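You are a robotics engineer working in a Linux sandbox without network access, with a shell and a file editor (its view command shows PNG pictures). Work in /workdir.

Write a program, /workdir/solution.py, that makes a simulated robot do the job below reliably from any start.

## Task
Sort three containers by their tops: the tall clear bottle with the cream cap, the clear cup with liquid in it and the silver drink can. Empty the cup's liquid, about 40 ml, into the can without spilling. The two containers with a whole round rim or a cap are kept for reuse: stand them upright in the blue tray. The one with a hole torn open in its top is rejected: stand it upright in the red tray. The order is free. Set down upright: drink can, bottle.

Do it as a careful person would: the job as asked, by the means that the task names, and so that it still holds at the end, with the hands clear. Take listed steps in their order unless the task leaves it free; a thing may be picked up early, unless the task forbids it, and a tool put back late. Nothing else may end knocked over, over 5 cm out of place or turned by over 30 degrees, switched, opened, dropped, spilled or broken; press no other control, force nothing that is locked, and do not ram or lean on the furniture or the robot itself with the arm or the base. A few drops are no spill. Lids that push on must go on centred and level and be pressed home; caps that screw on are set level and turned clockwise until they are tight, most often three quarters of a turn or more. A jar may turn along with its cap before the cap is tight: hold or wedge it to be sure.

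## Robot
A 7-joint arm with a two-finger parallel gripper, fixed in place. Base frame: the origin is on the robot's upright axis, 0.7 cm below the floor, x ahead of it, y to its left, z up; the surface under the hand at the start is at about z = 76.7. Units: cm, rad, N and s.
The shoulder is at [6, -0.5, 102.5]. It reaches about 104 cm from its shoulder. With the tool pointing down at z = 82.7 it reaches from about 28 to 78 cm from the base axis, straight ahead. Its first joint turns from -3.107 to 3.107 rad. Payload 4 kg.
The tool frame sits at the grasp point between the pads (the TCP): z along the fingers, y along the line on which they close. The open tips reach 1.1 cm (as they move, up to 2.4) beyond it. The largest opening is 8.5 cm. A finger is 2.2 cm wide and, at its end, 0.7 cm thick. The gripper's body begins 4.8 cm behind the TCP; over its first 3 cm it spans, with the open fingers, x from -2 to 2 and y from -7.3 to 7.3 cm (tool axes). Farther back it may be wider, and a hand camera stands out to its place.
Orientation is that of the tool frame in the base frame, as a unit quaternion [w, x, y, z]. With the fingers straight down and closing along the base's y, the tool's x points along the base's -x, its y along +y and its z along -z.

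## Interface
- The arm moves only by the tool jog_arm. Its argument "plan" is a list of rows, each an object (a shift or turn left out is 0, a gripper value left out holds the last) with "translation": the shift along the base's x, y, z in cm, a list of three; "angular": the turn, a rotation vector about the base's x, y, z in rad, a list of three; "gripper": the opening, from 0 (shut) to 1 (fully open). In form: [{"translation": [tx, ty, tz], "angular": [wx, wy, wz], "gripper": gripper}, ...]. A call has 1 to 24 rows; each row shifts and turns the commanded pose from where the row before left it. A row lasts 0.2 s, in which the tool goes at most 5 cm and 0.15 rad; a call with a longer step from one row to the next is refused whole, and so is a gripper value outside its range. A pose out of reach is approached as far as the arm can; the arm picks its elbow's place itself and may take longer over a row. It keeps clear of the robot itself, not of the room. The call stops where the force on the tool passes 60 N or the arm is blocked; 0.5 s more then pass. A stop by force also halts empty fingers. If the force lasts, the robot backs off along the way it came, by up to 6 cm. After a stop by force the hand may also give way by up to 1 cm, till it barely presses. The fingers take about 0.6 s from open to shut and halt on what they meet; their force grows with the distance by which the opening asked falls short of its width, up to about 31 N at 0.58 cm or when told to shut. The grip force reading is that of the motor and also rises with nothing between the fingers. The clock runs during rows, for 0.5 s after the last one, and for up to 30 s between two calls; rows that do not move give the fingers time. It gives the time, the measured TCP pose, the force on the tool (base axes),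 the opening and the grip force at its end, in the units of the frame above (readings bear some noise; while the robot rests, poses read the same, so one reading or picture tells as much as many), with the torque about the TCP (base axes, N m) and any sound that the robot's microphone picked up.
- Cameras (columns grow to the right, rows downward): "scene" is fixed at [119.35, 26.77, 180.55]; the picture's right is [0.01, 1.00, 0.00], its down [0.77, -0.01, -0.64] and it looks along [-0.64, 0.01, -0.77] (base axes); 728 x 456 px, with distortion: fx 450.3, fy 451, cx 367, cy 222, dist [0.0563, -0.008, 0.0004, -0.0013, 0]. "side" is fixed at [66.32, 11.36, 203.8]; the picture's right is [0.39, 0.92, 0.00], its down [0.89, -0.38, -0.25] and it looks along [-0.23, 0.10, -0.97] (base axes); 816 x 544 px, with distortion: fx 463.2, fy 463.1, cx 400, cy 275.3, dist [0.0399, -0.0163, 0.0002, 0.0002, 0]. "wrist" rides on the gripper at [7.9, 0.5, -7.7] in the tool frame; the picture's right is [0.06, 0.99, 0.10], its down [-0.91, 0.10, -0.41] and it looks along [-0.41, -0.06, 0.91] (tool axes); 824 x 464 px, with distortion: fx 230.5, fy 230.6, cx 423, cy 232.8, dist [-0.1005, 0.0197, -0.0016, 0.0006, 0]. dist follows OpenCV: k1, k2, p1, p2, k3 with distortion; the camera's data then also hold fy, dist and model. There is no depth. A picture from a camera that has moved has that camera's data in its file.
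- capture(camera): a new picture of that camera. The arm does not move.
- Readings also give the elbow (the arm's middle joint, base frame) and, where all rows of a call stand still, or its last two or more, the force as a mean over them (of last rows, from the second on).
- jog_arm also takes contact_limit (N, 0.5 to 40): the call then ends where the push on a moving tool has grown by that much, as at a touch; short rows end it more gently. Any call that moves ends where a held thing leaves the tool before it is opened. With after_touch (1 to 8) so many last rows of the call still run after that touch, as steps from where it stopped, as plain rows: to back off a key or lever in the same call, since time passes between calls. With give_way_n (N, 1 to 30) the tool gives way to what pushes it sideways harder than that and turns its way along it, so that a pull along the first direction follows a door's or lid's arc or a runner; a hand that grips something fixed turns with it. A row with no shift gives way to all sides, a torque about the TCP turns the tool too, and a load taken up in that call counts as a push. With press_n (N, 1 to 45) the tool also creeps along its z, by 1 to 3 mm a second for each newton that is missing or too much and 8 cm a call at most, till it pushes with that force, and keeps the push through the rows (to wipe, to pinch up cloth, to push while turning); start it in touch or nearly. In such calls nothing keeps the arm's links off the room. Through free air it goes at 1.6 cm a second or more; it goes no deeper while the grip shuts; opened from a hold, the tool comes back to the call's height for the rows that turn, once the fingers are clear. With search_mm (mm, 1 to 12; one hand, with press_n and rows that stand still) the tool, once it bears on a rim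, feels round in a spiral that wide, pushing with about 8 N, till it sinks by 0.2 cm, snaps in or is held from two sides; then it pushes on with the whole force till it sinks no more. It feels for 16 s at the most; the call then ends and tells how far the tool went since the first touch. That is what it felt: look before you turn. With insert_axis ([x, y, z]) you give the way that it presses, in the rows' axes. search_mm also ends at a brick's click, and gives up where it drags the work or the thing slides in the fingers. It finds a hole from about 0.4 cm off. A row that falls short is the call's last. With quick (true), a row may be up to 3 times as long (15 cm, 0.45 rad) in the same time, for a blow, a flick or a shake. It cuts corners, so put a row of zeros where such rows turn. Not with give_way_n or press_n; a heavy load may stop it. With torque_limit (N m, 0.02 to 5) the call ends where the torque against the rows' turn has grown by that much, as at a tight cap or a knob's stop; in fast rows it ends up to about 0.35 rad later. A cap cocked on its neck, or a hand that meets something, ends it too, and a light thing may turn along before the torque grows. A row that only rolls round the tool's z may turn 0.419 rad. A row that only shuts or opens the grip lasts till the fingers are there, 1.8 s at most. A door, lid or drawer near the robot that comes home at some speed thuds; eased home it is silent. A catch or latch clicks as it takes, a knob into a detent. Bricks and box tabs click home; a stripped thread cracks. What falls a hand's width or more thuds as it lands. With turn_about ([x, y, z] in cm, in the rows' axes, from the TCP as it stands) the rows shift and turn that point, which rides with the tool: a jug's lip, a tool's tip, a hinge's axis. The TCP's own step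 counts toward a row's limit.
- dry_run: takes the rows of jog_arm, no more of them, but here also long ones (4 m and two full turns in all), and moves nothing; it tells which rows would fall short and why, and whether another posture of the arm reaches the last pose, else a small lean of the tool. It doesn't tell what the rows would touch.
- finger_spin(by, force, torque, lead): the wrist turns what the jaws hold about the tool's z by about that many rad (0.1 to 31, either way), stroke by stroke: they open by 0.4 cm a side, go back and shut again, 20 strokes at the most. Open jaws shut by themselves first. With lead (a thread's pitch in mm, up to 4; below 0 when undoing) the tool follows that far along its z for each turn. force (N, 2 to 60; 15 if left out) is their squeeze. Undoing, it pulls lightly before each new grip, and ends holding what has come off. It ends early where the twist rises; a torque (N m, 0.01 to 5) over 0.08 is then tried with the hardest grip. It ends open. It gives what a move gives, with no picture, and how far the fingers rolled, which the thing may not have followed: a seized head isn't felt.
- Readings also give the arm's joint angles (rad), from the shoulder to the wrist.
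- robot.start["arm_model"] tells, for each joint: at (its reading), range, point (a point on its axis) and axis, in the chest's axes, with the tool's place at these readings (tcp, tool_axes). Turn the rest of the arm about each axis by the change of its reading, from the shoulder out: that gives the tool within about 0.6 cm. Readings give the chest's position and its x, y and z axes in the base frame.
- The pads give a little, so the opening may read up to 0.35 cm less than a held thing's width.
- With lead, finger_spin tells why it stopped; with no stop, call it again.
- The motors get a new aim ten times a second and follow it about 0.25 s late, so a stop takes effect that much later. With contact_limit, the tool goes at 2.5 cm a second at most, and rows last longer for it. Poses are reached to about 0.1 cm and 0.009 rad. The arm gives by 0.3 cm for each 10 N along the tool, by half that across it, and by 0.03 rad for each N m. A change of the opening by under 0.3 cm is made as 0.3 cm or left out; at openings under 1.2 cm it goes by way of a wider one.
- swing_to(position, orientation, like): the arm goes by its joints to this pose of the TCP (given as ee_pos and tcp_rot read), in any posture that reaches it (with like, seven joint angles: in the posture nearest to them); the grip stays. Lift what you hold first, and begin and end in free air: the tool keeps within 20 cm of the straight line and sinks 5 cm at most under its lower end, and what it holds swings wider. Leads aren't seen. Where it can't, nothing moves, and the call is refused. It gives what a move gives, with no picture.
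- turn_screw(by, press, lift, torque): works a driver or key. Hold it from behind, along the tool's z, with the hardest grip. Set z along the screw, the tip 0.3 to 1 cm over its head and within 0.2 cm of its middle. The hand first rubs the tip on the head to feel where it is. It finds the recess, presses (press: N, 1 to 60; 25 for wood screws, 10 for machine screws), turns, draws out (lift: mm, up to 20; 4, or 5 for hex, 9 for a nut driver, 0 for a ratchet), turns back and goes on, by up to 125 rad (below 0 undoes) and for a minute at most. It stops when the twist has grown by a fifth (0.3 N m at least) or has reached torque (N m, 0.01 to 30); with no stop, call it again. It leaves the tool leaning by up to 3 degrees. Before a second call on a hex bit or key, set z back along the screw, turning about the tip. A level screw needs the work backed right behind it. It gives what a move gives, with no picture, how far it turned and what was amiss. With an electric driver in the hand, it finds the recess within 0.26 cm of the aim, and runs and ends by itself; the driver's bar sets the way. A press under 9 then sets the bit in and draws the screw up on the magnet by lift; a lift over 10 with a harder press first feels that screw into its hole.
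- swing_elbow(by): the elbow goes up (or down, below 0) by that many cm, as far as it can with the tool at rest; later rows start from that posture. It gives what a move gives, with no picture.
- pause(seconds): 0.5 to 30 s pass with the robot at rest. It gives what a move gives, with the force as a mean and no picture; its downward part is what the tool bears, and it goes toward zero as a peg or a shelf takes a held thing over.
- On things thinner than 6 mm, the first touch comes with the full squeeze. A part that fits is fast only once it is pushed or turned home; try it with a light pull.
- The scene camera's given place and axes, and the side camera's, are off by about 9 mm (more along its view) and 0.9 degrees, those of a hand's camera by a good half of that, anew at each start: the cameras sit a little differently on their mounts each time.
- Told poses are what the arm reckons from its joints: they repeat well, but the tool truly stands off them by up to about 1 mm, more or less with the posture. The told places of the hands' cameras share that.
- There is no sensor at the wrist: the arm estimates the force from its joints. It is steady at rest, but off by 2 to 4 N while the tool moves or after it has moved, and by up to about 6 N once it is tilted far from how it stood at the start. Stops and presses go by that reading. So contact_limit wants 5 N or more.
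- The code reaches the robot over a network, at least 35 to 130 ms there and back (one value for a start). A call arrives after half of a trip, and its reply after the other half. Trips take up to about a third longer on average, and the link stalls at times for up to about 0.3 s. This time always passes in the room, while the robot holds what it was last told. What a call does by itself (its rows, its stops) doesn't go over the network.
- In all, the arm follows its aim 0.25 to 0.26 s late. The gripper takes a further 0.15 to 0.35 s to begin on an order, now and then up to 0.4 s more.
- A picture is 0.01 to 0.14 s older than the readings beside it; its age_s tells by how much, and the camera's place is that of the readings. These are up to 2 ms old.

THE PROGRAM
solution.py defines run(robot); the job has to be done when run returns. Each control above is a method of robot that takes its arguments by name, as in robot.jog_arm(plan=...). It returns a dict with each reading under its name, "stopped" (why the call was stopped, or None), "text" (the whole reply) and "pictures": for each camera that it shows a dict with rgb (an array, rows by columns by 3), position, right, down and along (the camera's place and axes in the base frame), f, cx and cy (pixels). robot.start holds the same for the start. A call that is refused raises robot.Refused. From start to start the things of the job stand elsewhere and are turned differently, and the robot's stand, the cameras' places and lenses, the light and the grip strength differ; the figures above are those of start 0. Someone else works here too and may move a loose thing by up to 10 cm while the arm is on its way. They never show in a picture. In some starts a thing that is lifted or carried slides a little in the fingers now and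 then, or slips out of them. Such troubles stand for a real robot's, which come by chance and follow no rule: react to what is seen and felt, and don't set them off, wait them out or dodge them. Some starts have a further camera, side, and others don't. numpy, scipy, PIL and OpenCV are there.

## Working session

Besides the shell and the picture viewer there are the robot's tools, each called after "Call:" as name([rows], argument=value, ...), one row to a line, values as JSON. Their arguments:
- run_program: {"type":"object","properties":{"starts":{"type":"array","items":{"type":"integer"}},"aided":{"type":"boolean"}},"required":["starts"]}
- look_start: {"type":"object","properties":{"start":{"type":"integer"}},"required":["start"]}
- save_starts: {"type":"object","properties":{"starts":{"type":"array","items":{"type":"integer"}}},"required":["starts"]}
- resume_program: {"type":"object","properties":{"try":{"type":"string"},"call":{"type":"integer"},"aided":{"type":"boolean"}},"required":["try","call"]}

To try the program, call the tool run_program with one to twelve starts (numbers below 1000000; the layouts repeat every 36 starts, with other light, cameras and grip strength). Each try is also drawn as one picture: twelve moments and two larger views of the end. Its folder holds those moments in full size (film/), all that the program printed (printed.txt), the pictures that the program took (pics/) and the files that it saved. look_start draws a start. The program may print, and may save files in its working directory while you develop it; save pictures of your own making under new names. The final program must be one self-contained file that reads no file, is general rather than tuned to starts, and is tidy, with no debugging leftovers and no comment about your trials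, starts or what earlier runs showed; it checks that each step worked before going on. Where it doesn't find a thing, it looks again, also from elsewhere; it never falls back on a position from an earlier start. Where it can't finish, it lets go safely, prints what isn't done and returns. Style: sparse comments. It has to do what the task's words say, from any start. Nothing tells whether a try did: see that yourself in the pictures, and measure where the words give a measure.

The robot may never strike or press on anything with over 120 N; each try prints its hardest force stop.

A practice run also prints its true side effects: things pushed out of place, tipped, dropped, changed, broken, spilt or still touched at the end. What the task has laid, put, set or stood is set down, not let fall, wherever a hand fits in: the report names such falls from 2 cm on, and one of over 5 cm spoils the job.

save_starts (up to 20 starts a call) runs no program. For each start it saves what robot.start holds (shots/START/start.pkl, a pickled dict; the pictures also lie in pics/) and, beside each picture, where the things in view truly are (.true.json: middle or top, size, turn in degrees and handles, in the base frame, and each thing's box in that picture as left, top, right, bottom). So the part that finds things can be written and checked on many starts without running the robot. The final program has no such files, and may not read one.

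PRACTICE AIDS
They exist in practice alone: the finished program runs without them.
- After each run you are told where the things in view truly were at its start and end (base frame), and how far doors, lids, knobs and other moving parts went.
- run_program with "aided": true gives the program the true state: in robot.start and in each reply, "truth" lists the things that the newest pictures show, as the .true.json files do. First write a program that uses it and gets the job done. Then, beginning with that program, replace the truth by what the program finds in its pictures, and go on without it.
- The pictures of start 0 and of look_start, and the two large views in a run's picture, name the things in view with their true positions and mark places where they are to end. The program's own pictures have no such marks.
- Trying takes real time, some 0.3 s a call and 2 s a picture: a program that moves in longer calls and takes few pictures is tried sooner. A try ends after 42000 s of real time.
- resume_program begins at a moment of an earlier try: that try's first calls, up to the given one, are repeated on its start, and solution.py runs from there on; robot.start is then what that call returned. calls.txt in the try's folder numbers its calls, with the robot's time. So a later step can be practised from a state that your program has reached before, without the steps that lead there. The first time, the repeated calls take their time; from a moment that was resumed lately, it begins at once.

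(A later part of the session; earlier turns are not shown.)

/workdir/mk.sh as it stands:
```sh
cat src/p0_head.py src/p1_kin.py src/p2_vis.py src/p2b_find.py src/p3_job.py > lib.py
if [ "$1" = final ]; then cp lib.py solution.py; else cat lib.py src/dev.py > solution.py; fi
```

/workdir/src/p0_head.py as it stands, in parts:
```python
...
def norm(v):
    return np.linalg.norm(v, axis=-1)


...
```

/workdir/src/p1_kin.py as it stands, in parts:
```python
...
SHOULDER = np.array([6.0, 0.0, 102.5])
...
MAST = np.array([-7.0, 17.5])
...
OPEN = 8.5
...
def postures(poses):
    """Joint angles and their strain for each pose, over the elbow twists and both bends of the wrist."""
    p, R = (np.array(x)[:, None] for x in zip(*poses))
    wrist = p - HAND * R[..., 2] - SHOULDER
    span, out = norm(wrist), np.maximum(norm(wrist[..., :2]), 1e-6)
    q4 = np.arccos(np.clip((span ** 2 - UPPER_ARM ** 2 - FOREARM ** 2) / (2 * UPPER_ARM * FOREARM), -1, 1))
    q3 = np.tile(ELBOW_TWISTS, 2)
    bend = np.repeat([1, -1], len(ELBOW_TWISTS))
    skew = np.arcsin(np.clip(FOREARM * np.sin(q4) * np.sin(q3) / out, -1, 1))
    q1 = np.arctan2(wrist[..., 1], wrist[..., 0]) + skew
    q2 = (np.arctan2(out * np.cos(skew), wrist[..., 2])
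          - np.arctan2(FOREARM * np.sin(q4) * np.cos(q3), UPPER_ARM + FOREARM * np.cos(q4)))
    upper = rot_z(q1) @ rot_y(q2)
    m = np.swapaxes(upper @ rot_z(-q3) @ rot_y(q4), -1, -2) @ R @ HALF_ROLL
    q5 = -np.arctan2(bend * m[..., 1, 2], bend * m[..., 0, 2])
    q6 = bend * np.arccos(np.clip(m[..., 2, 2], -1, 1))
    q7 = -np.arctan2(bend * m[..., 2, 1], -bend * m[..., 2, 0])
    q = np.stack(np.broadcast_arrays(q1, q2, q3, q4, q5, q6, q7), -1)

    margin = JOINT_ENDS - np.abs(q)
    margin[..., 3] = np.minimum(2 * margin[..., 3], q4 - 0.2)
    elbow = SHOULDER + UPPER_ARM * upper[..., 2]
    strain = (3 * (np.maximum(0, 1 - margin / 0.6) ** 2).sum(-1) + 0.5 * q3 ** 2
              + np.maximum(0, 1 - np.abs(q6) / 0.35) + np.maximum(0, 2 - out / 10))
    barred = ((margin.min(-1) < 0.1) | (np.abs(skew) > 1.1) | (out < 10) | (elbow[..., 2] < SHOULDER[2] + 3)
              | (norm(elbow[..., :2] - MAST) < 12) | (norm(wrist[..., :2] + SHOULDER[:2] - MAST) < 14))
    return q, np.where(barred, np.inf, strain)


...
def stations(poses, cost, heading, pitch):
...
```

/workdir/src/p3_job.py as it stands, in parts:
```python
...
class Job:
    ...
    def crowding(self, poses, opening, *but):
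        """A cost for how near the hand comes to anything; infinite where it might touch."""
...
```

```bash
cd /workdir && cat src/p3_job.py
```

```text
# ---------------------------------------------------------------- the job

# Camera places (bearing, distance from the shoulder, height over the bench) with the hand's turn and pitch.
SURVEY = [(-90, 42, 50, 40, 70), (-70, 44, 36, 70, 30), (-50, 45, 50, -50, 90), (-15, 42, 34, 55, 62),
          (5, 52, 40, 0, 100), (25, 42, 52, -50, 60), (45, 45, 36, -75, 25), (65, 44, 48, 30, 80),
          (50, 68, 50, -25, 42), (22, 68, 48, 20, 42), (-6, 68, 50, -15, 42), (-34, 68, 48, 20, 42),
          (-62, 68, 50, -20, 42), (-90, 68, 48, 20, 42)]
LOOK_TILT, FULL_TILT = 38, 102
TRIAL_LIFT = 1.2


class Job:
    def __init__(self, robot):
        self.robot, self.arm = robot, Arm(robot)
        self.trays = blue, red = Tray("blue tray", (-1, 0.5, 0.5)), Tray("red tray", (1, -1, 0))
        self.cup = Thing("cup", blue, rings=((0, 3.47), (5.9, 2.75), (4.3, 2.97)), girth=3.5, height=6.05,
                         seat=(-0.45, 0, 2.15), width=6.85, pitches=(48, 40, 56))
        self.can = Thing("can", red, rings=((0, 2.6),), girth=2.9, height=14.6,
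                         seat=(0.4, 0, 2.9), width=5.4, pitches=(58, 50, 66, 42), frail=True)
        self.bottle = Thing("bottle", blue, rings=((0, 1.61),), girth=3.4, height=18.05,
                            seat=(0, 0, 1.4), width=3.2, pitches=(45, 15, 25, 35, 55, 70))
        self.things = self.cup, self.can, self.bottle
        self.mount = np.zeros(6)
        self.bench = 76.0
        self.surveys = 0
        self.hole = None
        self.emptied = False
        self.held = self.pitch = self.seat = None

    # ------------------------------------------------------------ planning

    def others(self, *but):
        return [item for item in self.things + self.trays
                if item.top is not None and item is not self.held and item not in but]

    def crowding(self, poses, opening, *but):
        """A cost for how near the hand comes to anything; infinite where it might touch."""
        balls = hand_balls(opening)
        points = np.array([p + balls[:, :3] @ R.T for p, R in poses])
        gaps = [points[..., 2] - self.bench + 1,
                norm(points[..., :2] - SHOULDER[:2]) - 6 + np.maximum(0, points[..., 2] - SHOULDER[2] - 10)]
        for item in self.others(*but):
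            aside = (np.abs(item.outside(points) + 0.25) - 0.3 if item in self.trays
                     else norm(points[..., :2] - item.top[:2]) - item.girth)
            gaps.append(np.hypot(np.maximum(aside, 0), np.maximum(points[..., 2] - item.top[2], 0)))
        gap = (np.min(gaps, 0) - balls[:, 3]).min()
        return np.inf if gap < 0.25 else 2 * max(0, 1 / gap - 0.5)

    def carry_height(self, thing):
        tallest = max([self.bench + 14] + [item.top[2] for item in self.others(thing)])
        return tallest + 2.5 + thing.height - thing.seat[2]

    def drops(self, thing, top, back=0):
        """Stations that come from `back` behind and then straight down to hold the thing with its top at `top`."""
        seat, pitches = (self.seat, [self.pitch]) if self.held else (thing.seat, thing.pitches)
        found = []
        for pitch, turn in product(pitches, range(-130, 131, 10)):
            heading = bearing(top) + turn
            low = top - rot_z(np.radians(heading)) @ seat
            high = np.r_[low[:2], self.carry_height(thing)]
            way = [high - s * back * level(heading) for s in (1, 0.5)] + list(np.linspace(high, low, 9))
            poses = [(p, tool(heading, pitch)) for p in way]
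            cost = self.crowding(poses, OPEN, thing) + (turn / 110) ** 4 + abs(pitch - thing.pitches[0]) / 30
            found += stations(poses, cost, heading, pitch)
        return found

    def places(self, thing):
        tray, found = thing.tray, []
        shared = sum(other.tray is tray for other in self.things) > 1
        for shift in (-4.6, 4.6) if shared else (0,):
            top = tray.top + shift * level(tray.heading) + (thing.height - tray.depth) * UP
            if all(norm((other.top - top)[:2]) > other.girth + thing.girth + 0.4
                   for other in self.others(thing, *self.trays)):
                found += self.drops(thing, top, back=18)
        return found

    def pour_pose(self, heading, pitch, seat, tilt, gap=0.8):
        """The hand's pose with the cup's lip over the hole and its wall `gap` from the can."""
        can, cup, ahead = self.can, self.cup, level(heading)
        aim = 0.8 * self.hole - 0.35 * ahead
        inset = aim @ ahead + np.sqrt(can.girth ** 2 - norm(np.cross(aim, ahead)) ** 2)
        wall = np.radians(max(0, 84 - tilt))
        rise = min(inset * np.tan(wall) + gap / np.cos(wall), (cup.height + 1) * np.sin(wall) + gap)
        lip = rot_z(np.radians(heading)) @ rot_y(np.radians(tilt)) @ np.add(seat, [cup.radius, 0, 0])
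        return can.top + aim + rise * UP - lip, tool(heading, pitch + tilt)

    def pours(self):
        cup, found = self.cup, []
        for pitch, turn in product([self.pitch] if self.held else cup.pitches, range(-150, 151, 10)):
            heading = bearing(self.can.top) + turn
            behind = np.r_[(self.can.top - 13 * level(heading))[:2], self.carry_height(cup)]
            poses = [(behind, tool(heading, pitch))]
            poses += [self.pour_pose(heading, pitch, cup.seat, tilt) for tilt in np.linspace(10, FULL_TILT, 7)]
            far_hole = 1 + unit(self.hole) @ level(heading)
            found += stations(poses, self.crowding(poses, cup.width, cup) + 0.7 * far_hole, heading, pitch)
        return found

    def outlooks(self, item):
        """Stations with two places from which the camera sees the item."""
        far = norm((item.top - SHOULDER)[:2]) > 62
        pitch = self.pitch or (40 if far else 70)
        size = 12 if item in self.trays else 4
        back = size + 14 if self.held else 8 if far else 2
        found = []
        for turn in range(-120, 121, 20):
            heading, poses = bearing(item.top) + turn, []
            for side in (-1, 1):
                R = tool(heading - 12 * side, pitch)
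                p = item.top - back * level(heading) + 6 * side * level(heading + 90) + (18 + size) * UP - R @ CAMERA
                p[2] = self.carry_height(self.held) if self.held else max(p[2], self.bench + 24)
                poses.append((p, R))
            found += stations(poses, self.crowding(poses, OPEN), heading, pitch)
        return found

    # ------------------------------------------------------------ moving

    def lose_hold(self):
        thing, self.held, self.pitch = self.held, None, None
        thing.top = np.r_[self.arm.p[:2], thing.top[2]]
        raise Trouble(f"the {thing.name} slipped out of the fingers")

    def check_hold(self):
        """Trouble if the fingers are empty; a frail thing is held too lightly to be felt."""
        if self.held is None:
            return
        if self.held.frail:
            if self.arm.slipped:
                self.see_seat(self.look())
        elif self.arm.squeeze < 2.5:
            self.lose_hold()

    def go(self, move, *args, **options):
        """Make a move, and take it up again where it ended only because the load shifted."""
        for _ in range(3):
            there = move(*args, **options)
            slipped = self.arm.slipped
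            self.check_hold()
            if there:
                return
            if not slipped:
                break
        raise Trouble("the arm was stopped on its way")

    def enter(self, choices, *later):
        """Go to the best station among `choices`, with an eye to the stations that follow."""
        arm, laden = self.arm, self.held is not None
        for _ in range(10):
            ranked = rank(arm.joints, [choices, *later], laden) or rank(arm.joints, [choices], laden)
            if not ranked:
                break
            station = ranked[0]
            there = arm.swing(*station.poses[0], station.joints[0], self.pitch)
            blocked = arm.reading["stopped"] and not arm.slipped
            self.check_hold()
            if there and arm.reaches(station.poses[1:]):
                return station
            if blocked:
                break
            choices = [choice for choice in choices if choice is not station]
        raise Trouble("the arm found no way there")

    def rise(self):
        arm = self.arm
        if self.held:
            self.go(arm.move, np.r_[arm.p[:2], self.carry_height(self.held)], tool(heading_of(arm.R), self.pitch))
        else:
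            arm.move(np.r_[arm.p[:2], max(arm.p[2] + 3, self.bench + 27)])

    # ------------------------------------------------------------ looking

    def look(self):
        self.arm.rest()
        picture = self.robot.capture(camera="wrist")["pictures"]["wrist"]
        p, R = self.arm.measured()
        hidden = [np.r_[p + R @ ball[:3], ball[3] + 0.25]
                  for ball in hand_balls(self.arm.reading["grip_width"]) if ball[2] > -8]
        if self.held:
            turn = R @ tool(0, self.pitch).T
            hidden += [np.r_[p + turn @ ball[:3], ball[3]] for ball in self.held.balls(self.seat)]
        return View(picture, hidden, self.mount)

    def see_tray(self, tray, views, middle, reach):
        standing = [ball for thing in self.others(*self.trays) for ball in thing.balls(thing.top)]
        found = find_tray(tray, [replace(view, hidden=view.hidden + standing) for view in views], middle, reach)
        if found:
            tray.top, tray.heading, tray.half = found.top, found.heading, found.half
        return found is not None

    def see_seat(self, view):
        """Measure how the held thing sits in the fingers; gives the view in the axes of the upright hand."""
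        p, R = self.arm.measured()
        turn = tool(0, self.pitch) @ R.T
        upright = {key: turn @ view.picture[key] for key in ("right", "down", "along")}
        view = View({**view.picture, **upright, "position": turn @ (view.picture["position"] - p)}, [], self.mount)
        seat = find_seat(self.held, view, self.seat)
        if seat is None and self.held.frail:
            self.lose_hold()
        if seat is None:
            raise Trouble(f"the {self.held.name} sits askew in the fingers")
        self.seat = seat
        return view

    def inspect(self, item):
        """Find a thing or tray anew around its last place; its place is None afterwards if it is not there."""
        station = self.enter(self.outlooks(item))
        views = [self.look()]
        self.go(self.arm.move, *station.poses[1])
        views.append(self.look())
        if item in self.trays:
            if not self.see_tray(item, views, item.top, 14):
                item.top = None
            return views
        before, item.top = item.top, None
        for top in sightings(item, views, np.r_[before[:2], self.bench], 14, 0.54):
            if abs(top[2] - before[2]) < 0.6:
                top = fit_ring(views, np.r_[top[:2], before[2]], item.radius, (0.001, 0.3))
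            if item is self.can:
                self.hole = find_hole(views, top)
            if item is not self.can or self.hole is not None or self.emptied:
                item.top = top
                break
        return views

    def look_for(self, item):
        self.inspect(item)
        if item.top is None:
            raise Trouble(f"the {item.name} is no longer where it stood")

    def recalibrate(self, views):
        """Correct the camera's mount, then find the trays and with them the bench's height."""
        self.mount = calibrate(views)
        views = [replace(view, mount=self.mount) for view in views]
        for tray in self.trays:
            if not self.see_tray(tray, views, np.array([30, 0, self.bench + tray.height]), 80):
                tray.top = None
        self.bench = np.mean([tray.top[2] - tray.height for tray in self.others(*self.things)] or self.bench)
        return views

    def survey(self):
        """Look over the whole bench, each time from other places, and find trays and containers."""
        twist = (0, 14, -14)[self.surveys]
        self.surveys += 1
        views = [self.look()]
        for way, out, height, turn, pitch in SURVEY:
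            heading = way + twist + turn
            R = tool(heading, pitch)
            p = np.r_[(SHOULDER + out * level(way + twist))[:2], self.bench + height] - R @ CAMERA
            with suppress(Trouble):
                self.enter(stations([(p, R)], 0, heading, pitch))
                views.append(self.look())
        for thing in self.things:
            thing.top = None
        views = self.recalibrate(views)
        close = []
        for thing in reversed(self.things):
            for top in sightings(thing, views, np.array([38, -5, self.bench]), 85, 0.38)[:3]:
                thing.top = top
                if self.outlooks(thing):
                    close += self.inspect(thing)
                else:
                    thing.top = None
                if thing.top is not None:
                    break
        views = self.recalibrate(views + close)
        for thing in self.others(*self.trays):
            thing.top = fit_top(thing, views, thing.top, self.bench)

    # ------------------------------------------------------------ handling

    def approach(self, thing):
        """Bring the open fingers round the thing, looking at it on the way down; None if it is not there."""
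        arm = self.arm
        later = [self.pours()] if thing is self.cup and not self.emptied else []
        station = self.enter(self.drops(thing, thing.top), *later, self.places(thing))
        offset = station.poses[-1][0] - thing.top
        for rise, step in ((thing.seat[2] + 3.5, 1.5), (0, 0.6)):
            top = spot_thing(thing, self.look(), thing.top, 1.2)
            if top is None or not arm.move(top + offset + rise * UP, step=step, contact_limit=10):
                arm.move(station.poses[0][0])
                return None
            thing.top = top
        return station

    def clasp(self, thing):
        arm = self.arm
        arm.grip(thing.width + 0.5, thing.width - 0.65)
        return arm.squeeze > 5 and abs(arm.reading["grip_width"] - thing.width) < 0.5

    def ease_on(self, thing):
        """Close a millimetre at a time until a frail thing comes along; one millimetre more may crush it."""
        arm, opening, turns = self.arm, thing.width + 0.3, 0
        low, R = arm.p, arm.R
        while opening > thing.width - 0.55:
            arm.grip(opening + 0.4, opening)
            before = self.look()
            arm.move(low + TRIAL_LIFT * UP, step=0.5)
            arm.rest(2)
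            rise = find_rise(thing, before, self.look(), TRIAL_LIFT)
            if rise > 0.8 * TRIAL_LIFT and (arm.squeeze > 0.7 or turns == 4):
                return True
            arm.move(low + (TRIAL_LIFT - rise) * UP, step=0.5)
            arm.grip(opening + 0.8)
            if rise > 0.2 * TRIAL_LIFT and turns < 4:
                turns += 1  # a slack hold: no can is quite round, so try across another diameter
            else:
                opening -= 0.1
            arm.move(low, rot_z(0.08 * (0, 1, 0, -1, -2)[turns]) @ R, step=0.5)
        return False

    def pick(self, thing):
        for _ in range(3):
            station = self.approach(thing)
            if station and (self.ease_on if thing.frail else self.clasp)(thing):
                self.held, self.pitch, self.seat = thing, station.pitch, np.array(thing.seat)
                self.go(self.arm.move, self.arm.p + 2 * UP, step=0.5)
                self.rise()
                return
            self.arm.grip(OPEN)
            self.rise()
            self.look_for(thing)
        raise Trouble(f"the {thing.name} could not be gripped")

    def tip(self, heading, tilt, rate, gap=0.8):
        """Tilt the cup about its lip to `tilt`, by `rate` degrees a row."""
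        arm = self.arm
        now = np.degrees(np.arctan2(-arm.R[2, 2], arm.R[:, 2] @ level(heading))) - self.pitch
        off = arm.p - self.pour_pose(heading, self.pitch, self.seat, now, gap)[0]
        poses = []
        for s in np.linspace(0, 1, int(max(abs(tilt - now) / rate, norm(off) / 0.4)) + 2)[1:]:
            p, R = self.pour_pose(heading, self.pitch, self.seat, now + s * (tilt - now), gap)
            poses.append((p + (1 - s) ** 2 * off, R))
        return arm.follow(poses)

    def line_up(self):
        """Bring the cup over the can, tilted just short of pouring; None if the can is not there."""
        station = self.enter(self.pours(), self.places(self.cup))
        for close in (False, True):
            view = self.look()
            self.see_seat(view)
            top = spot_thing(self.can, view, self.can.top, 1.5)
            if top is None:
                self.go(self.arm.move, *station.poses[0])
                return None
            self.can.top = top
            if not close:
                self.go(self.arm.move, *self.pour_pose(station.heading, self.pitch, self.seat, LOOK_TILT, 1.8), step=0.7)
        return station

    def pour(self):
        cup = self.cup
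        for _ in range(3):
            station = self.line_up()
            if station is None:
                self.look_for(self.can)
                continue
            self.go(self.tip, station.heading, 45, 1.5)
            self.go(self.tip, station.heading, 90, 1.95)
            self.go(self.tip, station.heading, FULL_TILT, 2.5)
            self.arm.rest(2)
            self.go(self.tip, station.heading, LOOK_TILT, 4, gap=1.8)
            self.go(self.arm.move, *station.poses[0])
            view = self.see_seat(self.look())
            if best_place(cup.rings[2:], [view], self.seat, 0.4)[0] < 0.58:
                self.emptied, cup.rings = True, cup.rings[:2]
                return
        raise Trouble("the cup could not be emptied into the can")

    def touch_down(self, low):
        """Lower the held thing towards the hand's place `low` until it bears on something; gives how far above."""
        arm = self.arm
        self.go(arm.move, low + 5 * UP, contact_limit=12)
        heights = np.r_[4.55:1.2:8j, 1:-0.4 if self.held.frail else -1.6:16j]
        if arm.follow([(low + z * UP, arm.R) for z in heights], contact_limit=6) and not self.held.frail:
            raise Trouble(f"the {self.held.name} met nothing to stand on")
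        return arm.p[2] - low[2]

    def release(self):
        thing, arm = self.held, self.arm
        arm.grip(thing.width + 0.6, OPEN)
        self.held = self.pitch = None
        self.rise()

    def stand(self, thing, top):
        """Let go of the thing and see whether it stands at `top`."""
        thing.top = top
        self.release()
        top = spot_thing(thing, self.look(), top, 2)
        if top is None:
            self.look_for(thing)
        else:
            thing.top = top

    def place(self, thing):
        tray, early = thing.tray, None
        for _ in range(5):
            before = tray.top + tray.half[0] * level(tray.heading), tray.top - tray.half[0] * level(tray.heading)
            station = self.enter(self.places(thing))
            view = self.look()
            if not self.see_tray(tray, [view], tray.top, 12):
                self.look_for(tray)
            ends = tray.top + tray.half[0] * level(tray.heading + np.array([0, 180]))
            if max(norm(ends - end).min() for end in before) > 0.9:
                continue
            low = station.poses[-1][0]
            self.go(self.arm.move, *station.poses[2])
            above = self.touch_down(low)
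            if above < 1.2 or (early is not None and above > early - 0.5):
                middle = low + rot_z(np.radians(station.heading)) @ self.seat
                return self.stand(thing, np.r_[middle[:2], tray.top[2] - tray.depth + thing.height])
            early = above
            self.rise()
        raise Trouble(f"the {thing.name} could not be stood in the {tray.name}")

    def let_go(self):
        """After trouble: stand a held thing where it came from, or else where the hand is, and clear the hand."""
        thing, arm = self.held, self.arm
        with suppress(Trouble):
            if thing:
                self.rise()
                station = self.enter(self.drops(thing, thing.top))
                self.touch_down(station.poses[-1][0])
                self.release()
        if self.held:
            arm.move(np.r_[arm.p[:2], self.bench + thing.height - self.seat[2] - 1], step=0.4, contact_limit=7)
            self.release()
        arm.grip(OPEN)
        self.rise()

    # ------------------------------------------------------------ the whole

    def is_sorted(self, thing):
        return (thing.top is not None and thing.tray.top is not None and (self.emptied or thing is not self.cup)
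                and thing.tray.outside(thing.top) < 1 - thing.girth)

    def sort(self, thing):
        pouring = thing is self.cup and not self.emptied
        for item in [thing, thing.tray] + [self.can] * pouring:
            if item.top is None:
                raise Trouble(f"the {item.name} was not found standing on the bench")
        self.pick(thing)
        if pouring:
            self.pour()
        self.place(thing)

    def check(self, thing):
        views = self.inspect(thing)
        self.see_tray(thing.tray, views, thing.tray.top, 12)

    def attempt(self, step, *args):
        try:
            step(*args)
        except (Trouble, self.robot.Refused) as trouble:
            print(f"Trouble: {trouble}.")
            self.let_go()

    def run(self):
        for _ in range(2):
            for thing, _ in product(self.things, range(3)):
                if len(self.others()) < 5 and self.surveys < 3:
                    self.attempt(self.survey)
                if not self.is_sorted(thing):
                    self.attempt(self.sort, thing)
            for thing in filter(self.is_sorted, reversed(self.things)):
                self.attempt(self.check, thing)
            if all(map(self.is_sorted, self.things)):
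                break
        self.rise()
        if not self.emptied:
            print("Not done: the cup has not been emptied into the can.")
        for thing in self.things:
            if not self.is_sorted(thing):
                print(f"Not done: the {thing.name} does not stand in the {thing.tray.name}.")


def run(robot):
    Job(robot).run()
```

```bash
cd /workdir && cat src/p2_vis.py src/p2b_find.py src/dev.py
```

```text
# ---------------------------------------------------------------- the hand camera

@dataclass(eq=False)
class View:
    """A picture of the hand camera; balls in `hidden` block its sight, `mount` corrects its told place."""
    picture: dict
    hidden: list
    mount: np.ndarray

    def __post_init__(self):
        told = self.picture
        self.rgb = np.ascontiguousarray(told["rgb"], np.uint8)
        self.f = told["f"]
        self.lens = np.array([[self.f, 0, told["cx"]], [0, told.get("fy", self.f), told["cy"]], [0, 0, 1]])
        self.dist = np.array(told.get("dist", np.zeros(5)), float)
        axes = Rotation.from_matrix(np.column_stack([told["right"], told["down"], told["along"]]))
        self.p = told["position"] + axes.apply(self.mount[:3])
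        self.R = (axes * Rotation.from_rotvec(self.mount[3:])).as_matrix()
        self.blurred = {}

        rows, columns = self.rgb.shape[:2]
        fan = self.rays(np.stack(np.meshgrid(np.arange(1.5, columns, 4), np.arange(1.5, rows, 4)), -1))
        self.widest = (fan @ self.R[:, 2]).min() ** -2 - 1
        balls = np.reshape(self.hidden, (-1, 4))
        to = balls[:, :3] - self.p
        free = (fan @ to.T < np.sqrt(np.maximum(norm(to) ** 2 - balls[:, 3] ** 2, 0))).all(-1)
        free = cv2.resize(np.float32(free), (columns, rows), interpolation=cv2.INTER_NEAREST)
        self.clear = cv2.erode(free, np.ones((7, 7)), borderValue=0)

    def rays(self, pixels):
        flat = cv2.undistortPointsIter(np.array(pixels, float).reshape(-1, 1, 2), self.lens, self.dist,
                                       None, None, (3, 40, 1e-8))[:, 0]
        return (unit(np.c_[flat, np.ones(len(flat))]) @ self.R.T).reshape(np.shape(pixels)[:-1] + (3,))

    def project(self, points):
        local = (points - self.p) @ self.R
        x, y = np.moveaxis(local[..., :2] / np.maximum(local[..., 2:], 1e-3), -1, 0)
        k1, k2, p1, p2, k3 = self.dist
        r = np.minimum(x * x + y * y, self.widest)
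        gain = 1 + r * (k1 + r * (k2 + r * k3)) + np.clip(2 * (p1 * y + p2 * x), -0.1, 0.1)
        return np.stack([x * gain + p2 * r, y * gain + p1 * r], -1) * np.diag(self.lens)[:2] + self.lens[:2, 2]

    def colours(self, detail, z):
        """The picture in Lab, smoothed over `detail` cm on the level `z`."""
        sigma = max(0.6, round(detail * self.f / max(self.p[2] - z, 5), 1))
        if sigma not in self.blurred:
            lab = cv2.cvtColor(np.float32(self.rgb) / 255, cv2.COLOR_RGB2Lab)
            self.blurred[sigma] = blur(lab * np.float32([1, 1.5, 1.5]), sigma)
        return self.blurred[sigma]


def sample(image, pixels):
    pixels = np.clip(pixels, -9, 9999).astype(np.float32)
    return cv2.remap(image, pixels[..., 0], pixels[..., 1], cv2.INTER_LINEAR)


def blur(image, sigma):
    return cv2.GaussianBlur(image, (0, 0), sigma)


def spread(image, kernel):
    return cv2.filter2D(np.float32(image), -1, np.float32(kernel), borderType=cv2.BORDER_CONSTANT)


def grid(middle, reach, cell):
    steps = cell * np.arange(-int(reach / cell), int(reach / cell) + 1)
    x, y = np.meshgrid(steps, steps)
    return middle + np.stack([x, y, 0 * x], -1)


def peak(score):
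    return np.unravel_index(score.argmax(), score.shape)


def on_level(eyes, rays, z):
    return eyes + rays * (z - eyes[:, 2:]) / rays[:, 2:]


def soften(errors, scale):
    """Residuals whose squares level off beyond `scale`, so that strays count little."""
    return np.sign(errors) * scale * np.sqrt(np.log1p((errors / scale) ** 2))


def calibrate(views):
    """The shift and turn of the camera on its mount that makes the rays to like features meet."""
    views = [replace(view, mount=np.zeros(6)) for view in views]
    sift = cv2.SIFT_create(1500, contrastThreshold=0.02, enable_precise_upscale=True)
    rays, marks = [], []
    for view in views:
        spots, mark = sift.detectAndCompute(cv2.cvtColor(view.rgb, cv2.COLOR_RGB2GRAY), np.uint8(view.clear))
        rays.append(view.rays([spot.pt for spot in spots]) if len(spots) > 1 else np.zeros((0, 3)))
        marks.append(np.sqrt(mark / mark.sum(1, keepdims=True)) if len(spots) > 1 else None)
    first = np.cumsum([0] + [len(r) for r in rays])
    links = []
    for i, j in combinations([k for k, mark in enumerate(marks) if mark is not None], 2):
        gap = 1 - marks[i] @ marks[j].T
        own, mate = np.arange(len(gap)), gap.argmin(1)
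        best, second = np.partition(gap, 1, axis=1)[:, :2].T
        askew = (unit(np.cross(views[j].p - views[i].p, rays[i])) * rays[j][mate]).sum(1)
        good = (best < 0.6 * second) & (gap.argmin(0)[mate] == own) & (np.abs(askew) < 0.06)
        links += zip(first[i] + own[good], first[j] + mate[good])
    if len(links) < 50:
        raise Trouble("the pictures show too little")
    track = connected_components(coo_matrix((np.ones(len(links)), np.transpose(links)), (first[-1],) * 2), False)[1]
    R = np.repeat([view.R for view in views], np.diff(first), 0)
    p = np.repeat([view.p for view in views], np.diff(first), 0)
    local = np.einsum("nji,nj->ni", R, np.vstack(rays))

    def misses(mount, used):
        which = np.unique(track[used], return_inverse=True)[1]
        along = np.einsum("nij,nj->ni", R[used], Rotation.from_rotvec(mount[3:]).apply(local[used]))
        eye = p[used] + R[used] @ mount[:3]
        depth = np.ones(len(eye))
        for _ in range(2):
            across = (np.eye(3) - along[:, :, None] * along[:, None]) / depth[:, None, None] ** 2
            a, b = np.zeros((which.max() + 1, 3, 3)) + 1e-14 * np.eye(3), np.zeros((which.max() + 1, 3, 1))
            np.add.at(a, which, across)
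            np.add.at(b, which, across @ eye[..., None])
            to = np.linalg.solve(a, b)[which, :, 0] - eye
            depth = np.clip((to * along).sum(1), 5, 150)
        return np.cross(to, along) / depth[:, None] * views[0].f

    mount, linked = np.zeros(6), np.bincount(track)[track] > 1
    likely = np.repeat([0.6, 0.01], 3)
    for limit in (15, 5, 2, 1.2, 1.2):
        used = linked & ~np.isin(track, track[linked][norm(misses(mount, linked)) > limit])
        mount = least_squares(lambda m: np.r_[misses(m, used).ravel(), 0.3 * m / likely], mount,
                              loss="soft_l1", f_scale=limit / 4, x_scale=likely).x
    return mount


# ---------------------------------------------------------------- finding things

def find_tray(tray, views, middle, reach):
    """The tray as it stands within `reach` of `middle`, or None."""
    cell = 0.5
    points = grid(middle, reach + 16, cell)
    tints = [blur(np.log(view.rgb + np.float32(6)) @ np.float32(tray.colour), 1) for view in views]
    total = count = 0
    for view, tint in zip(views, tints):
        pixels = view.project(points)
        count = count + sample(view.clear, pixels)
        total = total + sample(view.clear * np.minimum(tint, 0.6), pixels)
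    seen, mean = np.minimum(count, 1), total / np.maximum(count, 1)
    away = norm(points - middle) / reach
    near = (away <= 1) * (1 - 0.1 * away)
    fits = []
    for heading in range(0, 180, 6):
        beyond = replace(tray, top=np.zeros(3), heading=heading).outside(grid(0, 16, cell))
        zones = beyond < -0.3, (beyond > 0.5) & (beyond < 3.5)
        areas = [np.maximum(spread(seen, zone), 1) for zone in zones]
        inner, outer = (spread(mean, zone) / area for zone, area in zip(zones, areas))
        score = near * (inner - outer) / np.sqrt(1 / areas[0] + 1 / areas[1])
        at = peak(score)
        if inner[at] > 0.1 and inner[at] - outer[at] > 0.2 and areas[0][at] > 0.5 * zones[0].sum():
            fits.append((score[at], heading, points[at], (inner[at] + outer[at]) / 2))
    if not fits:
        return None

    _, heading, top, divide = max(fits)
    eyes, rays = [], []
    for view, tint in zip(views, tints):
        mask = cv2.morphologyEx(np.uint8(tint > divide), cv2.MORPH_OPEN, np.ones((3, 3)))
        outline = np.argwhere(cv2.morphologyEx(mask, cv2.MORPH_GRADIENT, np.ones((3, 3))) * view.clear)
        if len(outline):
            rays += [ray for ray in view.rays(outline[:, ::-1]) if ray[2] < -0.3]
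            eyes += [view.p] * (len(rays) - len(eyes))
    eyes, rays = np.reshape(eyes, (-1, 3)), np.reshape(rays, (-1, 3))

    def placed(x):
        return replace(tray, top=x[:3], heading=x[3], half=x[4:])

    def off_outline(x):
        return np.min([placed(x).outside(on_level(eyes, rays, x[2] - down)) + 0.1 * down
                       for down in np.linspace(0, tray.height, 4)], 0)

    x = first = np.r_[top, heading, tray.half]
    slack = np.array([3, 3, 1.5, 10, 0.3, 0.3] if len(views) > 2 else [3, 3, 0.01, 10, 0.01, 0.01])
    for limit in (2.0, 0.6):
        close = np.abs(off_outline(x)) < limit
        eyes, rays = eyes[close], rays[close]
        x = least_squares(lambda x: np.r_[soften(off_outline(x), limit / 4), (x - first) / slack], x).x
    return placed(x) if len(rays) > 100 else None


def ring_map(view, points, radius):
    """For each point of a grid, how well edges follow a level ring around it, and how much of that is in sight."""
    cell = norm(points[0, 1] - points[0, 0])
    pixels = view.project(points)
    patch = blur(sample(view.colours(0.4 * cell, points[0, 0, 2]), pixels), 0.8)
    seen = sample(view.clear, pixels)
    slope = (cv2.Scharr(patch, -1, 1, 0) + 1j * cv2.Scharr(patch, -1, 0, 1)) / 32
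    grain = seen * (slope ** 2).sum(-1) / ((np.abs(slope) ** 2).sum(-1) + 0.3)
    x, y, _ = np.moveaxis(grid(0, radius + 3 * cell, cell), -1, 0)
    ring = np.exp(-((np.hypot(x, y) - radius) / cell) ** 2)
    ring, twice = ring / ring.sum(), 2 * np.arctan2(y, x)
    return spread(grain.real, ring * np.cos(twice)) + spread(grain.imag, ring * np.sin(twice)), spread(seen, ring)


def likeness(rings, views, middle, reach):
    """A level grid around `middle`, and how well the rings (depth, radius) show below each of its points."""
    points = grid(middle, reach + 4, 0.2 if reach > 20 else 0.12)
    total, weight = 0, 0.22 * len(rings)
    for view in views:
        away = norm(view.p - points)
        worth = (max(view.p[2] - middle[2], 0) / away) ** 2 * np.minimum(1, 35 / away)
        for depth, radius in rings:
            score, seen = ring_map(view, points - depth * UP, radius)
            total, weight = total + worth * score, weight + worth * seen
    return points, np.where(norm(points - middle) <= reach, total / weight, -1)


def best_place(rings, views, middle, reach):
    points, score = likeness(rings, views, middle, reach)
    return score.max(), points[peak(score)]


def fit_ring(views, top, radius, slack):
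    """The middle of the level ring that fits the edges; `slack` is how far its height and radius may change."""
    x = first = np.r_[top, radius]
    spokes = level(np.arange(0, 360, 4.0))
    for span in (0.4, 0.25, 0.2):
        steps = np.linspace(-span, span, 33)
        points = x[:3] + (x[3] + steps)[:, None] * spokes[:, None]
        eyes, edges = [], []
        for view in views:
            pixels = view.project(points)
            slope = norm(np.gradient(blur(sample(view.colours(0.04, top[2]), pixels), 1), axis=1))
            edge = points[np.arange(len(spokes)), (slope * np.exp(-(steps / span) ** 2)).argmax(1)]
            edges.append(edge[(sample(view.clear, pixels).min(1) > 0.5) & (unit(view.p - top)[2] > 0.5)])
            eyes.append(np.tile(view.p, (len(edges[-1]), 1)))
        eyes, edges = np.vstack(eyes), np.vstack(edges)

        def errors(x):
            off = norm(on_level(eyes, edges - eyes, x[2]) - x[:3]) - x[3]
            return np.r_[soften(off, 0.06), 0.1 * (x - first) / np.r_[1, 1, slack]]

        x = least_squares(errors, x).x
    return x[:3]


def fit_top(thing, views, top, bench):
    """The thing's top from several views; a sunken lid must not make it seem shorter than it is."""
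    top = fit_ring(views, top, thing.radius, (1, 0.3))
    return np.r_[top[:2], max(top[2], bench + thing.height)]


def sightings(thing, views, foot, reach, least):
    """Where several views show the thing's top within `reach` of `foot`, on the bench or a mat; best first."""
    guesses = []
    for rise in (0.1, 1.1):
        points, score = likeness(thing.rings, views, foot + (thing.height + rise) * UP, reach)
        for _ in range(3):
            spot = points[peak(score)]
            guesses += [best_place(thing.rings, views, spot + z * UP, 1) for z in np.linspace(-0.6, 0.6, 5)]
            score[norm(points - spot) < 2.5] = -1
    tops = []
    for quality, top in sorted(guesses, key=lambda guess: -guess[0]):
        if quality > least and all(norm(top - other) > 5 for other in tops):
            tops.append(fit_top(thing, views, top, foot[2]))
    return tops


def spot_thing(thing, view, middle, reach):
    """The thing's top if one view shows it within `reach` of `middle` and on that very level; else None."""
    quality, top = best_place(thing.rings, [view], middle, reach)
    return fit_ring([view], top, thing.radius, (0.001, 0.3)) if quality > 0.48 else None


def find_seat(thing, view, seat):
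    """Where a held thing's top is now, in axes that stand at the TCP with the fingers closing along y; or None."""
    guesses = []
    for rise in np.linspace(-2, 1.6, 19):
        points, score = likeness(thing.rings[:2], [view], seat + rise * UP, 2)
        score -= 0.04 * norm(points - seat) + (np.abs(points[..., 1]) > 0.45)
        guesses.append((score.max(), points[peak(score)]))
    quality, top = max(guesses, key=lambda guess: guess[0])
    return fit_ring([view], top, thing.radius, (0.3, 0.001)) if quality > 0.25 else None


def find_rise(thing, before, after, most):
    """How far the thing's top has risen from one view to the other."""
    points = grid(thing.top - 0.2 * UP, thing.radius + 0.5, 0.06)

    def detail(view, rise):
        light = np.log(sample(view.colours(0.04, thing.top[2]), view.project(points + rise * UP))[..., 0] + 5)
        return unit((light - blur(light, 4))[norm(points - thing.top) < thing.radius])

    return max(np.linspace(0, most, 9), key=lambda rise: detail(before, 0) @ detail(after, rise))


def find_hole(views, top):
    """The level offset of the dark opening in a can's lid, or None."""
    points = grid(top - 0.35 * UP, 3.2, 0.06)
    away = norm(grid(0, 1.2, 0.06))
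    disc, collar = away < 0.6, (away > 0.95) & (away < 1.2)
    score = 0
    for view in views:
        light = np.log(sample(view.colours(0.04, top[2]), view.project(points))[..., 0] + 5)
        darker = np.clip(spread(light, collar / collar.sum() - disc / disc.sum()), -0.5, 0.5)
        score = score + (darker + ring_map(view, points, 0.78)[0]) / len(views)
    offsets = (points - top) * [1, 1, 0]
    score[norm(offsets) > 1.8] = 0
    return offsets[peak(score)] if score.max() > 0.8 else None


import pickle as _pk, time as _tm
_N={'alcohol dipping cup':'cup','empty drink can':'can','alcohol bottle':'bottle','blue sorting tray':'blue','red sorting tray':'red'}
class _Spy:
    def __init__(s,robot):
        s._r=robot;s.start=robot.start;s.Refused=robot.Refused;s.tag='';s.n=0;s.last=robot.start;s.f=open('log.txt','w');s.seen={};s.shots=[]
        s.shots.append(dict(n=0,tag='start',pic=robot.start['pictures'].get('wrist'),truth=robot.start.get('truth'),state=s.state()))
    def state(s): return {k:s.last[k] for k in('t','ee_pos','tcp_rot','grip_width','joint angles')}
    def log(s,*a): print('   #',*a,file=s.f,flush=True)
    def __getattr__(s,name):
        fn=getattr(s._r,name)
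        def call(**kw):
            s.n+=1
            try:r=fn(**kw)
            except s.Refused as e: s.log('REFUSED',name,e);raise
            if 'ee_pos' in r:
                s.last=r
                extra=[l for l in r['text'].split('\n') if not l.startswith(('t:','ee_pos','tcp_rot','force','mean force','torque','grip_','joint','elbow','chest'))]
                if name!='pause' or kw.get('seconds',0)>1 or extra or r['stopped']: print(s.n,name,r['t'],r['ee_pos'],'F',r['force'],'g',r['grip_width'],r['grip_force'],'q',np.round(r['joint angles'],2).tolist(),('STOP '+r['stopped']) if r['stopped'] else '',('NOTE %s'%extra) if extra else '',file=s.f,flush=True)
            elif name=='dry_run':
                if 'short' in r['text']: s.log('DRY',r['text'])
            elif name=='capture':
                s.shots.append(dict(n=s.n,tag=s.tag,pic=list(r['pictures'].values())[0],truth=r.get('truth'),state=s.state()))
                ch=[]
                for t in r.get('truth') or []:
                    if t['name'] in _N:
                        v=(t['centre'],t['tilt'])
                        if s.seen.get(t['name'])!=v: ch.append(f"{_N[t['name']]} {t['centre']} tilt {t['tilt']} rel {np.round(np.array(t['centre'])-s.last['ee_pos'],1).tolist()}")
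                        s.seen[t['name']]=v
                print(s.n,'capture',s.tag,*ch,file=s.f,flush=True)
            return r
        return call

import sys as _sys, traceback as _tb
def _f(x):
    if isinstance(x,np.ndarray): return np.round(x,2).tolist() if x.size<8 else '..'
    if isinstance(x,(Thing,Tray)): return x.name+str(_f(x.top))+(' h%.0f'%x.heading if isinstance(x,Tray) else '')
    if isinstance(x,Station): return 'station turn %d pitch %d cost %.2f q%s'%(wrap(x.heading-bearing(x.poses[-1][0])),x.pitch,x.cost,_f(x.joints[0]))
    if isinstance(x,(list,tuple)): return [_f(y) for y in x if not isinstance(y,(View,Job))][:4]
    if isinstance(x,(float,np.floating)): return round(float(x),2)
    return x if not isinstance(x,View) else ''
def _trace(owner,name,args=True,when=None):
    fn=owner[name] if isinstance(owner,dict) else getattr(owner,name)
    def w(*a,**k):
        r=fn(*a,**k)
        if when is None or when(_sys._getframe(1).f_code.co_name): SPY.log(name,_f([x for x in a if isinstance(x,(Thing,Tray))]) if args else '','->',_f(r))
        return r
    owner.__setitem__(name,w) if isinstance(owner,dict) else setattr(owner,name,w)
for _n in('sightings','spot_thing','find_seat','find_hole','find_rise','find_tray'): _trace(globals(),_n)
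_trace(globals(),'best_place',when=lambda c:c in('spot_thing','pour'))
for _n in('enter','touch_down','inspect'): _trace(Job,_n)
_look=Job.look
def _lk(s):
    f=_sys._getframe(1);o=f.f_locals.get('thing') or f.f_locals.get('item')
    SPY.tag=f.f_code.co_name+(' '+o.name if o else '');v=_look(s);SPY.shots[-1].update(hidden=v.hidden,mount=v.mount);return v
Job.look=_lk
_lg=Job.let_go
def _lg2(s): SPY.log('TROUBLE',_tb.format_exc()[-700:]);_lg(s)
Job.let_go=_lg2
_sv=Job.survey
def _sv2(s): _sv(s);SPY.log('SURVEY',_f(s.things),_f(s.trays),_f(s.bench),_f(s.mount[:3]),_f(np.degrees(s.mount[3:])))
Job.survey=_sv2
_run=run
def run(robot):
    global SPY
    SPY=_Spy(robot);t=_tm.process_time()
    try:_run(SPY)
    finally:
        SPY.log('cpu',_tm.process_time()-t)
        _pk.dump(SPY.shots,open('shots.pkl','wb'))
```

```bash
cd /workdir && cat plantest.py && cat cs.py mv.py lg.sh && ls runs | tail -8
```

```text
import json,pickle,time
from ds import *
class Fake:
    def __init__(s,st): s.start=st
for tw in(0,14,-14):
  o=[]
  for way,out,height,turn,pitch in SURVEY:
    R=tool(way+tw+turn,pitch);p=np.r_[(SHOULDER+out*level(way+tw))[:2],76+height]-R@CAMERA
    b=hand_balls(OPEN);o.append((round(float(min([s.cost for s in stations([(p,R)],0,0,0)],default=99)),1),int(((p+b[:,:3]@R.T)[:,2]-b[:,3]).min())))
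  print(o)
for i in range(36):
    st=pickle.load(open(f'shots/{i}/start.pkl','rb'));J=Job(Fake(st))
    S=[dict(truth=json.load(open(f'shots/{i}/pics/000_{c}.true.json'))['things']) for c in st['pictures']]
    for o in J.things+J.trays: o.top=top(S,o)
    for o in J.trays: o.heading=true(S,o.name)['yaw']+90;J.bench=o.top[2]-4
    J.hole=1.27*level(true(S,'can')['yaw']-90)
    q=np.array([0,0,0,1.7,0,1,0.]);out=[];t=time.time()
    def d(s): return f"({wrap(s.heading-bearing(s.poses[-1][0])):.0f},{s.pitch},{s.cost:.1f}{'' if s.joints[0][5]>0 else '-'})"
    for th in J.things:
        S=[J.drops(th,th.top)]+([J.pours()] if th is J.cup else [])+[J.places(th)]
        out.append(th.name+('' if J.outlooks(th) else ' NOLOOK'));laden=False
        while S:
            r=rank(q,S,laden)
            if not r: out.append('NONE %s'%[len(x) for x in S]);break
            s=r[0];out.append(d(s));q=s.joints[0];laden=True;S=[[x for x in y if x.pitch==s.pitch] for y in S[1:]]
        else:
            J.held,J.pitch=th,s.pitch
            if not rank(q,[J.outlooks(th.tray)],True): out.append('NOTRAYLOOK')
            J.held=J.pitch=None
            th.top=s.poses[-1][0]+rot_z(np.radians(s.heading))@th.seat
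            if not J.outlooks(th): out.append('NOCHECK')
    print(i,*out,round(time.time()-t,1))
import sys,glob,re,os
for d in sorted(glob.glob('runs/'+sys.argv[1]+'*')):
    L=open(d+'/log.txt').read().split('\n');out=[];on=False;g=None
    for l in L:
        m=re.search(r' g ([\d.]+) ([\d.]+)',l)
        if m: g=f"{m[1]}/{m[2]}"
        if 'capture approach can' in l: on=1
        if 'capture stand can' in l: on=0
        if not on: continue
        if 'find_rise' in l: out.append(g+'^'+l.split('-> ')[1]);on=2;tail=[]
        elif 'capture ease' in l:
            on=1
            while out and '^' not in out[-1]: out.pop()
        elif on==2:
            if m and float(m[1])<5.8: out.append(m[2]+('L' if 'left the tool' in l else 'T' if 'STOP' in l else ''))
            if 'touch_down' in l: out.append('td'+l.split('-> ')[1])
            if 'find_seat' in l: out.append('seat'+l.split('-> ')[1].replace(' ',''))
            m=re.search(r'capture .* can \[[^]]*\] tilt (\d+) rel (\[[^]]*\])',l)
            if m: out.append('t'+m[1]+m[2].replace(' ',''))
    print(d[5:],*out,open(d+'/printed.txt').read().strip().replace('\n',' '))
import pickle,glob,sys,numpy as np
for f in sorted(glob.glob(sys.argv[1]+'/shots.pkl')):
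    S=pickle.load(open(f,'rb'));seen={};print('==',f,len(S))
    for s in S:
        for t in s['truth'] or []:
            c=np.array(t['centre']);o=seen.get(t['name'])
            if o is not None and (np.linalg.norm(c-o[0])>0.25):
                rel=c-s['state']['ee_pos'];
                held=s['state']['grip_width']<8 and np.linalg.norm(rel[:2])<2
                if not held: print('  ',s['n'],s['tag'],'| prev',o[1],t['name'],o[0],'->',c,t['tilt'])
                elif o[2] is not None and np.linalg.norm(rel-o[2])>.3 and t['tilt']<20 and s['tag']!='postpour': print('   slip',s['n'],s['tag'],t['name'],o[2].round(1),rel.round(1),t['tilt'],s['state']['grip_width'])
            rel=c-s['state']['ee_pos']
            seen[t['name']]=(c,s['tag'],rel if np.linalg.norm(rel[:2])<2 else None)
sed -E 's/ q \[[^]]*\]//; s/; the commanded pose.*//; s/, /,/g' "$@" | cut -c1-${W:-170}
018_start39
018_start5
019_start0
019_start2
019_start3
019_start30
019_start4
019_start8
```

```bash
cd /workdir && python - <<'E'
import re
p='src/p1_kin.py';s=open(p).read()
old='''    barred = ((margin.min(-1) < 0.1) | (np.abs(skew) > 1.1) | (out < 10) | (elbow[..., 2] < SHOULDER[2] + 3)
              | (norm(elbow[..., :2] - MAST) < 12) | (norm(wrist[..., :2] + SHOULDER[:2] - MAST) < 14))
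'''
new='''    barred = (margin.min(-1) < 0.1) | (np.abs(skew) > 1.1) | (out < 10) | (elbow[..., 2] < SHOULDER[2] + 3)
    for share, room in ((0, 12), (0.5, 10), (1, 14)):
        barred |= norm((elbow + share * (SHOULDER + wrist - elbow))[..., :2] - MAST) < room
'''
assert old in s;s=s.replace(old,new);open(p,'w').write(s)
p='src/p3_job.py';s=open(p).read()
old='''        back = size + 14 if self.held else 8 if far else 2
        found = []
        for turn in range(-120, 121, 20):
'''
new='''        backs = (size + 14, size + 6) if self.held else (8 if far else 2,)
        found = []
        for back, turn in product(backs, range(-120, 121, 20)):
'''
assert old in s;s=s.replace(old,new)
old='''            found += stations(poses, self.crowding(poses, OPEN), heading, pitch)
'''
new='''            found += stations(poses, self.crowding(poses, OPEN) + (back < backs[0]), heading, pitch)
'''
assert old in s;s=s.replace(old,new);open(p,'w').write(s)
E
sh mk.sh && timeout 550 python plantest.py
```

```text
[(0.0, 114), (0.0, 99), (0.8, 116), (0.0, 97), (0.6, 108), (0.0, 115), (0.0, 100), (0.0, 113), (0.0, 113), (0.0, 111), (0.0, 113), (0.0, 111), (0.0, 113), (0.0, 111)]
[(0.0, 114), (0.0, 99), (0.8, 116), (0.0, 97), (0.6, 108), (0.0, 115), (0.0, 100), (0.0, 113), (0.0, 113), (0.0, 111), (0.0, 113), (0.0, 111), (0.0, 113), (0.0, 111)]
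[(0.0, 114), (0.0, 99), (0.8, 116), (0.0, 97), (0.6, 108), (0.0, 115), (0.0, 100), (0.0, 113), (0.0, 113), (0.0, 111), (0.0, 113), (0.0, 111), (0.0, 113), (0.0, 111)]
0 cup (79,48,0.5) (96,48,0.9) (60,48,0.8) can (81,58,0.5) (30,58,0.4) bottle (10,45,0.4) (20,45,0.3) 1.0
1 cup (89,48,0.7) (75,48,0.7) (60,48,0.8) can (81,58,0.5) (50,58,0.2) bottle (40,45,0.3) (50,45,0.5) 1.1
2 cup (-89,48,0.6) (-93,48,1.4) (-69,48,1.0) can (-71,58,0.3) (-50,58,0.2) bottle (30,45,0.1) (60,45,0.8) 1.1
3 cup (69,48,0.3-) (-83,48,1.1) (-60,48,0.9) can (-61,58,0.2) (-30,58,0.2) bottle (30,45,0.1) (50,45,0.4) 1.1
4 cup (-79,48,0.5) (-85,48,0.6) (-50,48,0.8) can (-81,58,0.4) (-50,58,0.2) bottle (-20,45,0.2) (-40,45,0.3) 1.1
5 cup (-79,56,0.7) (-92,56,1.8) (-60,56,0.9) can (-81,58,0.4) (-40,58,0.2) bottle (-20,45,0.2) (-20,45,0.3) 1.1
6 cup (79,48,0.5) (84,48,0.5) (50,48,0.7) can (50,58,0.2) (20,58,0.6) bottle (20,45,0.1) (20,45,0.2) 1.1
7 cup (79,48,0.5) (84,48,2.1) (60,48,0.8) can (101,58,1.3) (40,58,0.3) bottle (30,45,0.1) (20,45,0.3) 1.0
8 cup (89,48,0.7) (83,48,1.4) (-40,48,1.6-) can (-71,58,0.6-) (-40,58,0.3-) bottle (20,45,0.3) (60,45,0.8) 1.0
9 cup (79,48,0.5) (83,48,1.4) (-40,48,0.7-) can (-71,58,0.4-) (-40,58,0.3-) bottle (-20,45,0.2-) (-60,45,0.7-) 1.0
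10 cup (109,48,1.4) (85,48,0.6) (69,48,0.8) can (71,58,0.3) (50,58,0.2) bottle (30,45,0.1) (60,45,0.7) 1.0
11 cup (-89,48,0.6) (-94,48,1.3) (-60,48,0.8) can (-81,58,0.4) (-40,58,0.2) bottle (0,45,0.3) (-10,45,0.3) 1.0
12 cup (-99,56,1.1) (-95,56,0.7) (-50,56,1.6) can (-71,58,0.4) (-40,58,0.2) bottle (30,45,0.1) (60,45,0.9) 1.0
13 cup (99,48,1.4) (95,48,0.7) (89,48,2.3) can (71,58,0.3) (50,58,0.2) bottle (20,45,0.2) (60,45,1.0) 1.0
14 cup (89,48,0.7) (84,48,0.5) (50,48,0.7) can (50,58,0.2) (20,58,0.5) bottle (20,45,0.2) (40,45,0.3) 1.0
15 cup (-69,56,0.6) (-85,56,1.0) (-59,56,1.0) can (-91,58,0.8) (-40,58,0.2) bottle (-20,45,0.2) (-20,45,0.3) 1.0
16 cup (89,48,0.7) (93,48,1.4) (59,48,0.9) can (71,58,0.4) (50,58,0.2) bottle (40,45,0.1) (50,45,0.7) 1.0
17 cup (-79,48,0.5) (-95,48,1.3) (-69,48,0.9) can (-91,58,1.0) (-50,58,0.3) bottle (-20,45,0.2) (-20,45,0.4) 1.1
18 cup (-89,48,0.7) (-96,48,1.0) (-60,48,0.7) can (-91,58,0.9) (-40,58,0.2) bottle (30,45,0.2) (50,45,0.4) 1.0
19 cup (-99,56,1.1) (-94,56,0.6) (-60,56,1.1) can (-71,58,0.3) (-40,58,0.2) bottle (20,45,0.2) (50,45,0.5) 1.0
20 cup (89,56,0.9) (93,56,1.6) (49,56,2.6) can (81,58,0.8) (50,58,0.2) bottle (20,45,0.2) (60,45,1.1) 1.0
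21 cup (-89,48,0.7) (-84,48,0.5) (30,48,0.6-) can (61,58,0.3-) (40,58,0.3-) bottle (30,45,0.1-) (50,45,0.4-) 1.1
22 cup (-99,56,1.2) (-94,56,0.5) (-99,56,2.2) can (-61,58,0.3) (-30,58,0.3) bottle (20,45,0.1) (70,45,1.4) 1.0
23 cup (79,48,0.4) (82,48,1.4) (69,48,0.7) can (71,58,0.3) (50,58,0.3) bottle (30,35,0.7) (50,35,0.8) 1.1
24 cup (109,48,1.4) (93,48,1.0) (79,48,1.3) can (71,58,0.3) (50,58,0.2) bottle (10,45,0.3) (50,45,0.5) 1.1
25 cup (-119,56,2.0) (-94,56,0.7) (-69,56,0.9) can (-71,58,0.2) (-50,58,0.2) bottle (-30,35,0.7) (-50,35,0.7) 1.1
26 cup (-79,48,0.4) (-72,48,1.7) (-40,48,0.5) can (-81,58,0.5) (-40,58,0.3) bottle (10,45,0.3) (20,45,0.4) 1.0
27 cup (89,48,0.7) (94,48,0.8) (70,48,1.5) can (50,58,0.2) (30,58,0.4) bottle (10,45,0.3) (20,45,0.3) 1.1
28 cup (79,48,0.5) (81,48,1.7) (60,48,0.8) can (50,50,0.4) (30,50,0.6) bottle (20,35,0.5) (20,35,0.7) 1.0
29 cup (-79,48,0.4) (-87,48,0.7) (-50,48,0.6) can (-91,58,0.8) (-40,58,0.2) bottle (10,45,0.4) (20,45,0.6) 1.0
30 cup (89,48,0.7) (82,48,1.9) (60,48,0.7) can (81,50,0.7) (20,50,0.7) bottle (0,45,0.6) (10,45,0.3) 1.0
31 cup (79,48,0.4) (85,48,0.5) (69,48,0.7) can (71,58,0.3) (50,58,0.2) bottle (20,45,0.3) (40,45,0.3) 1.0
32 cup (-79,48,0.5) (-82,48,1.7) (-40,48,0.7) can (-50,58,0.2) (-40,58,0.2) bottle (-20,35,0.4) (-50,35,0.7) 1.1
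33 cup (99,48,1.1) (84,48,0.7) (69,48,0.9) can (71,58,0.3) (40,58,0.3) bottle (30,45,0.1) (60,45,0.7) 1.1
34 cup (-99,48,1.0) (-73,48,1.3) (-60,48,0.6) can (-81,58,0.7) (-20,58,0.5) bottle (-20,45,0.1) (-20,45,0.2) 1.0
35 cup (89,48,0.6-) (-87,48,1.4) (-60,48,0.8) can (-101,58,1.4) (-40,58,0.3) bottle (30,45,0.1) (50,45,0.4) 0.9
```

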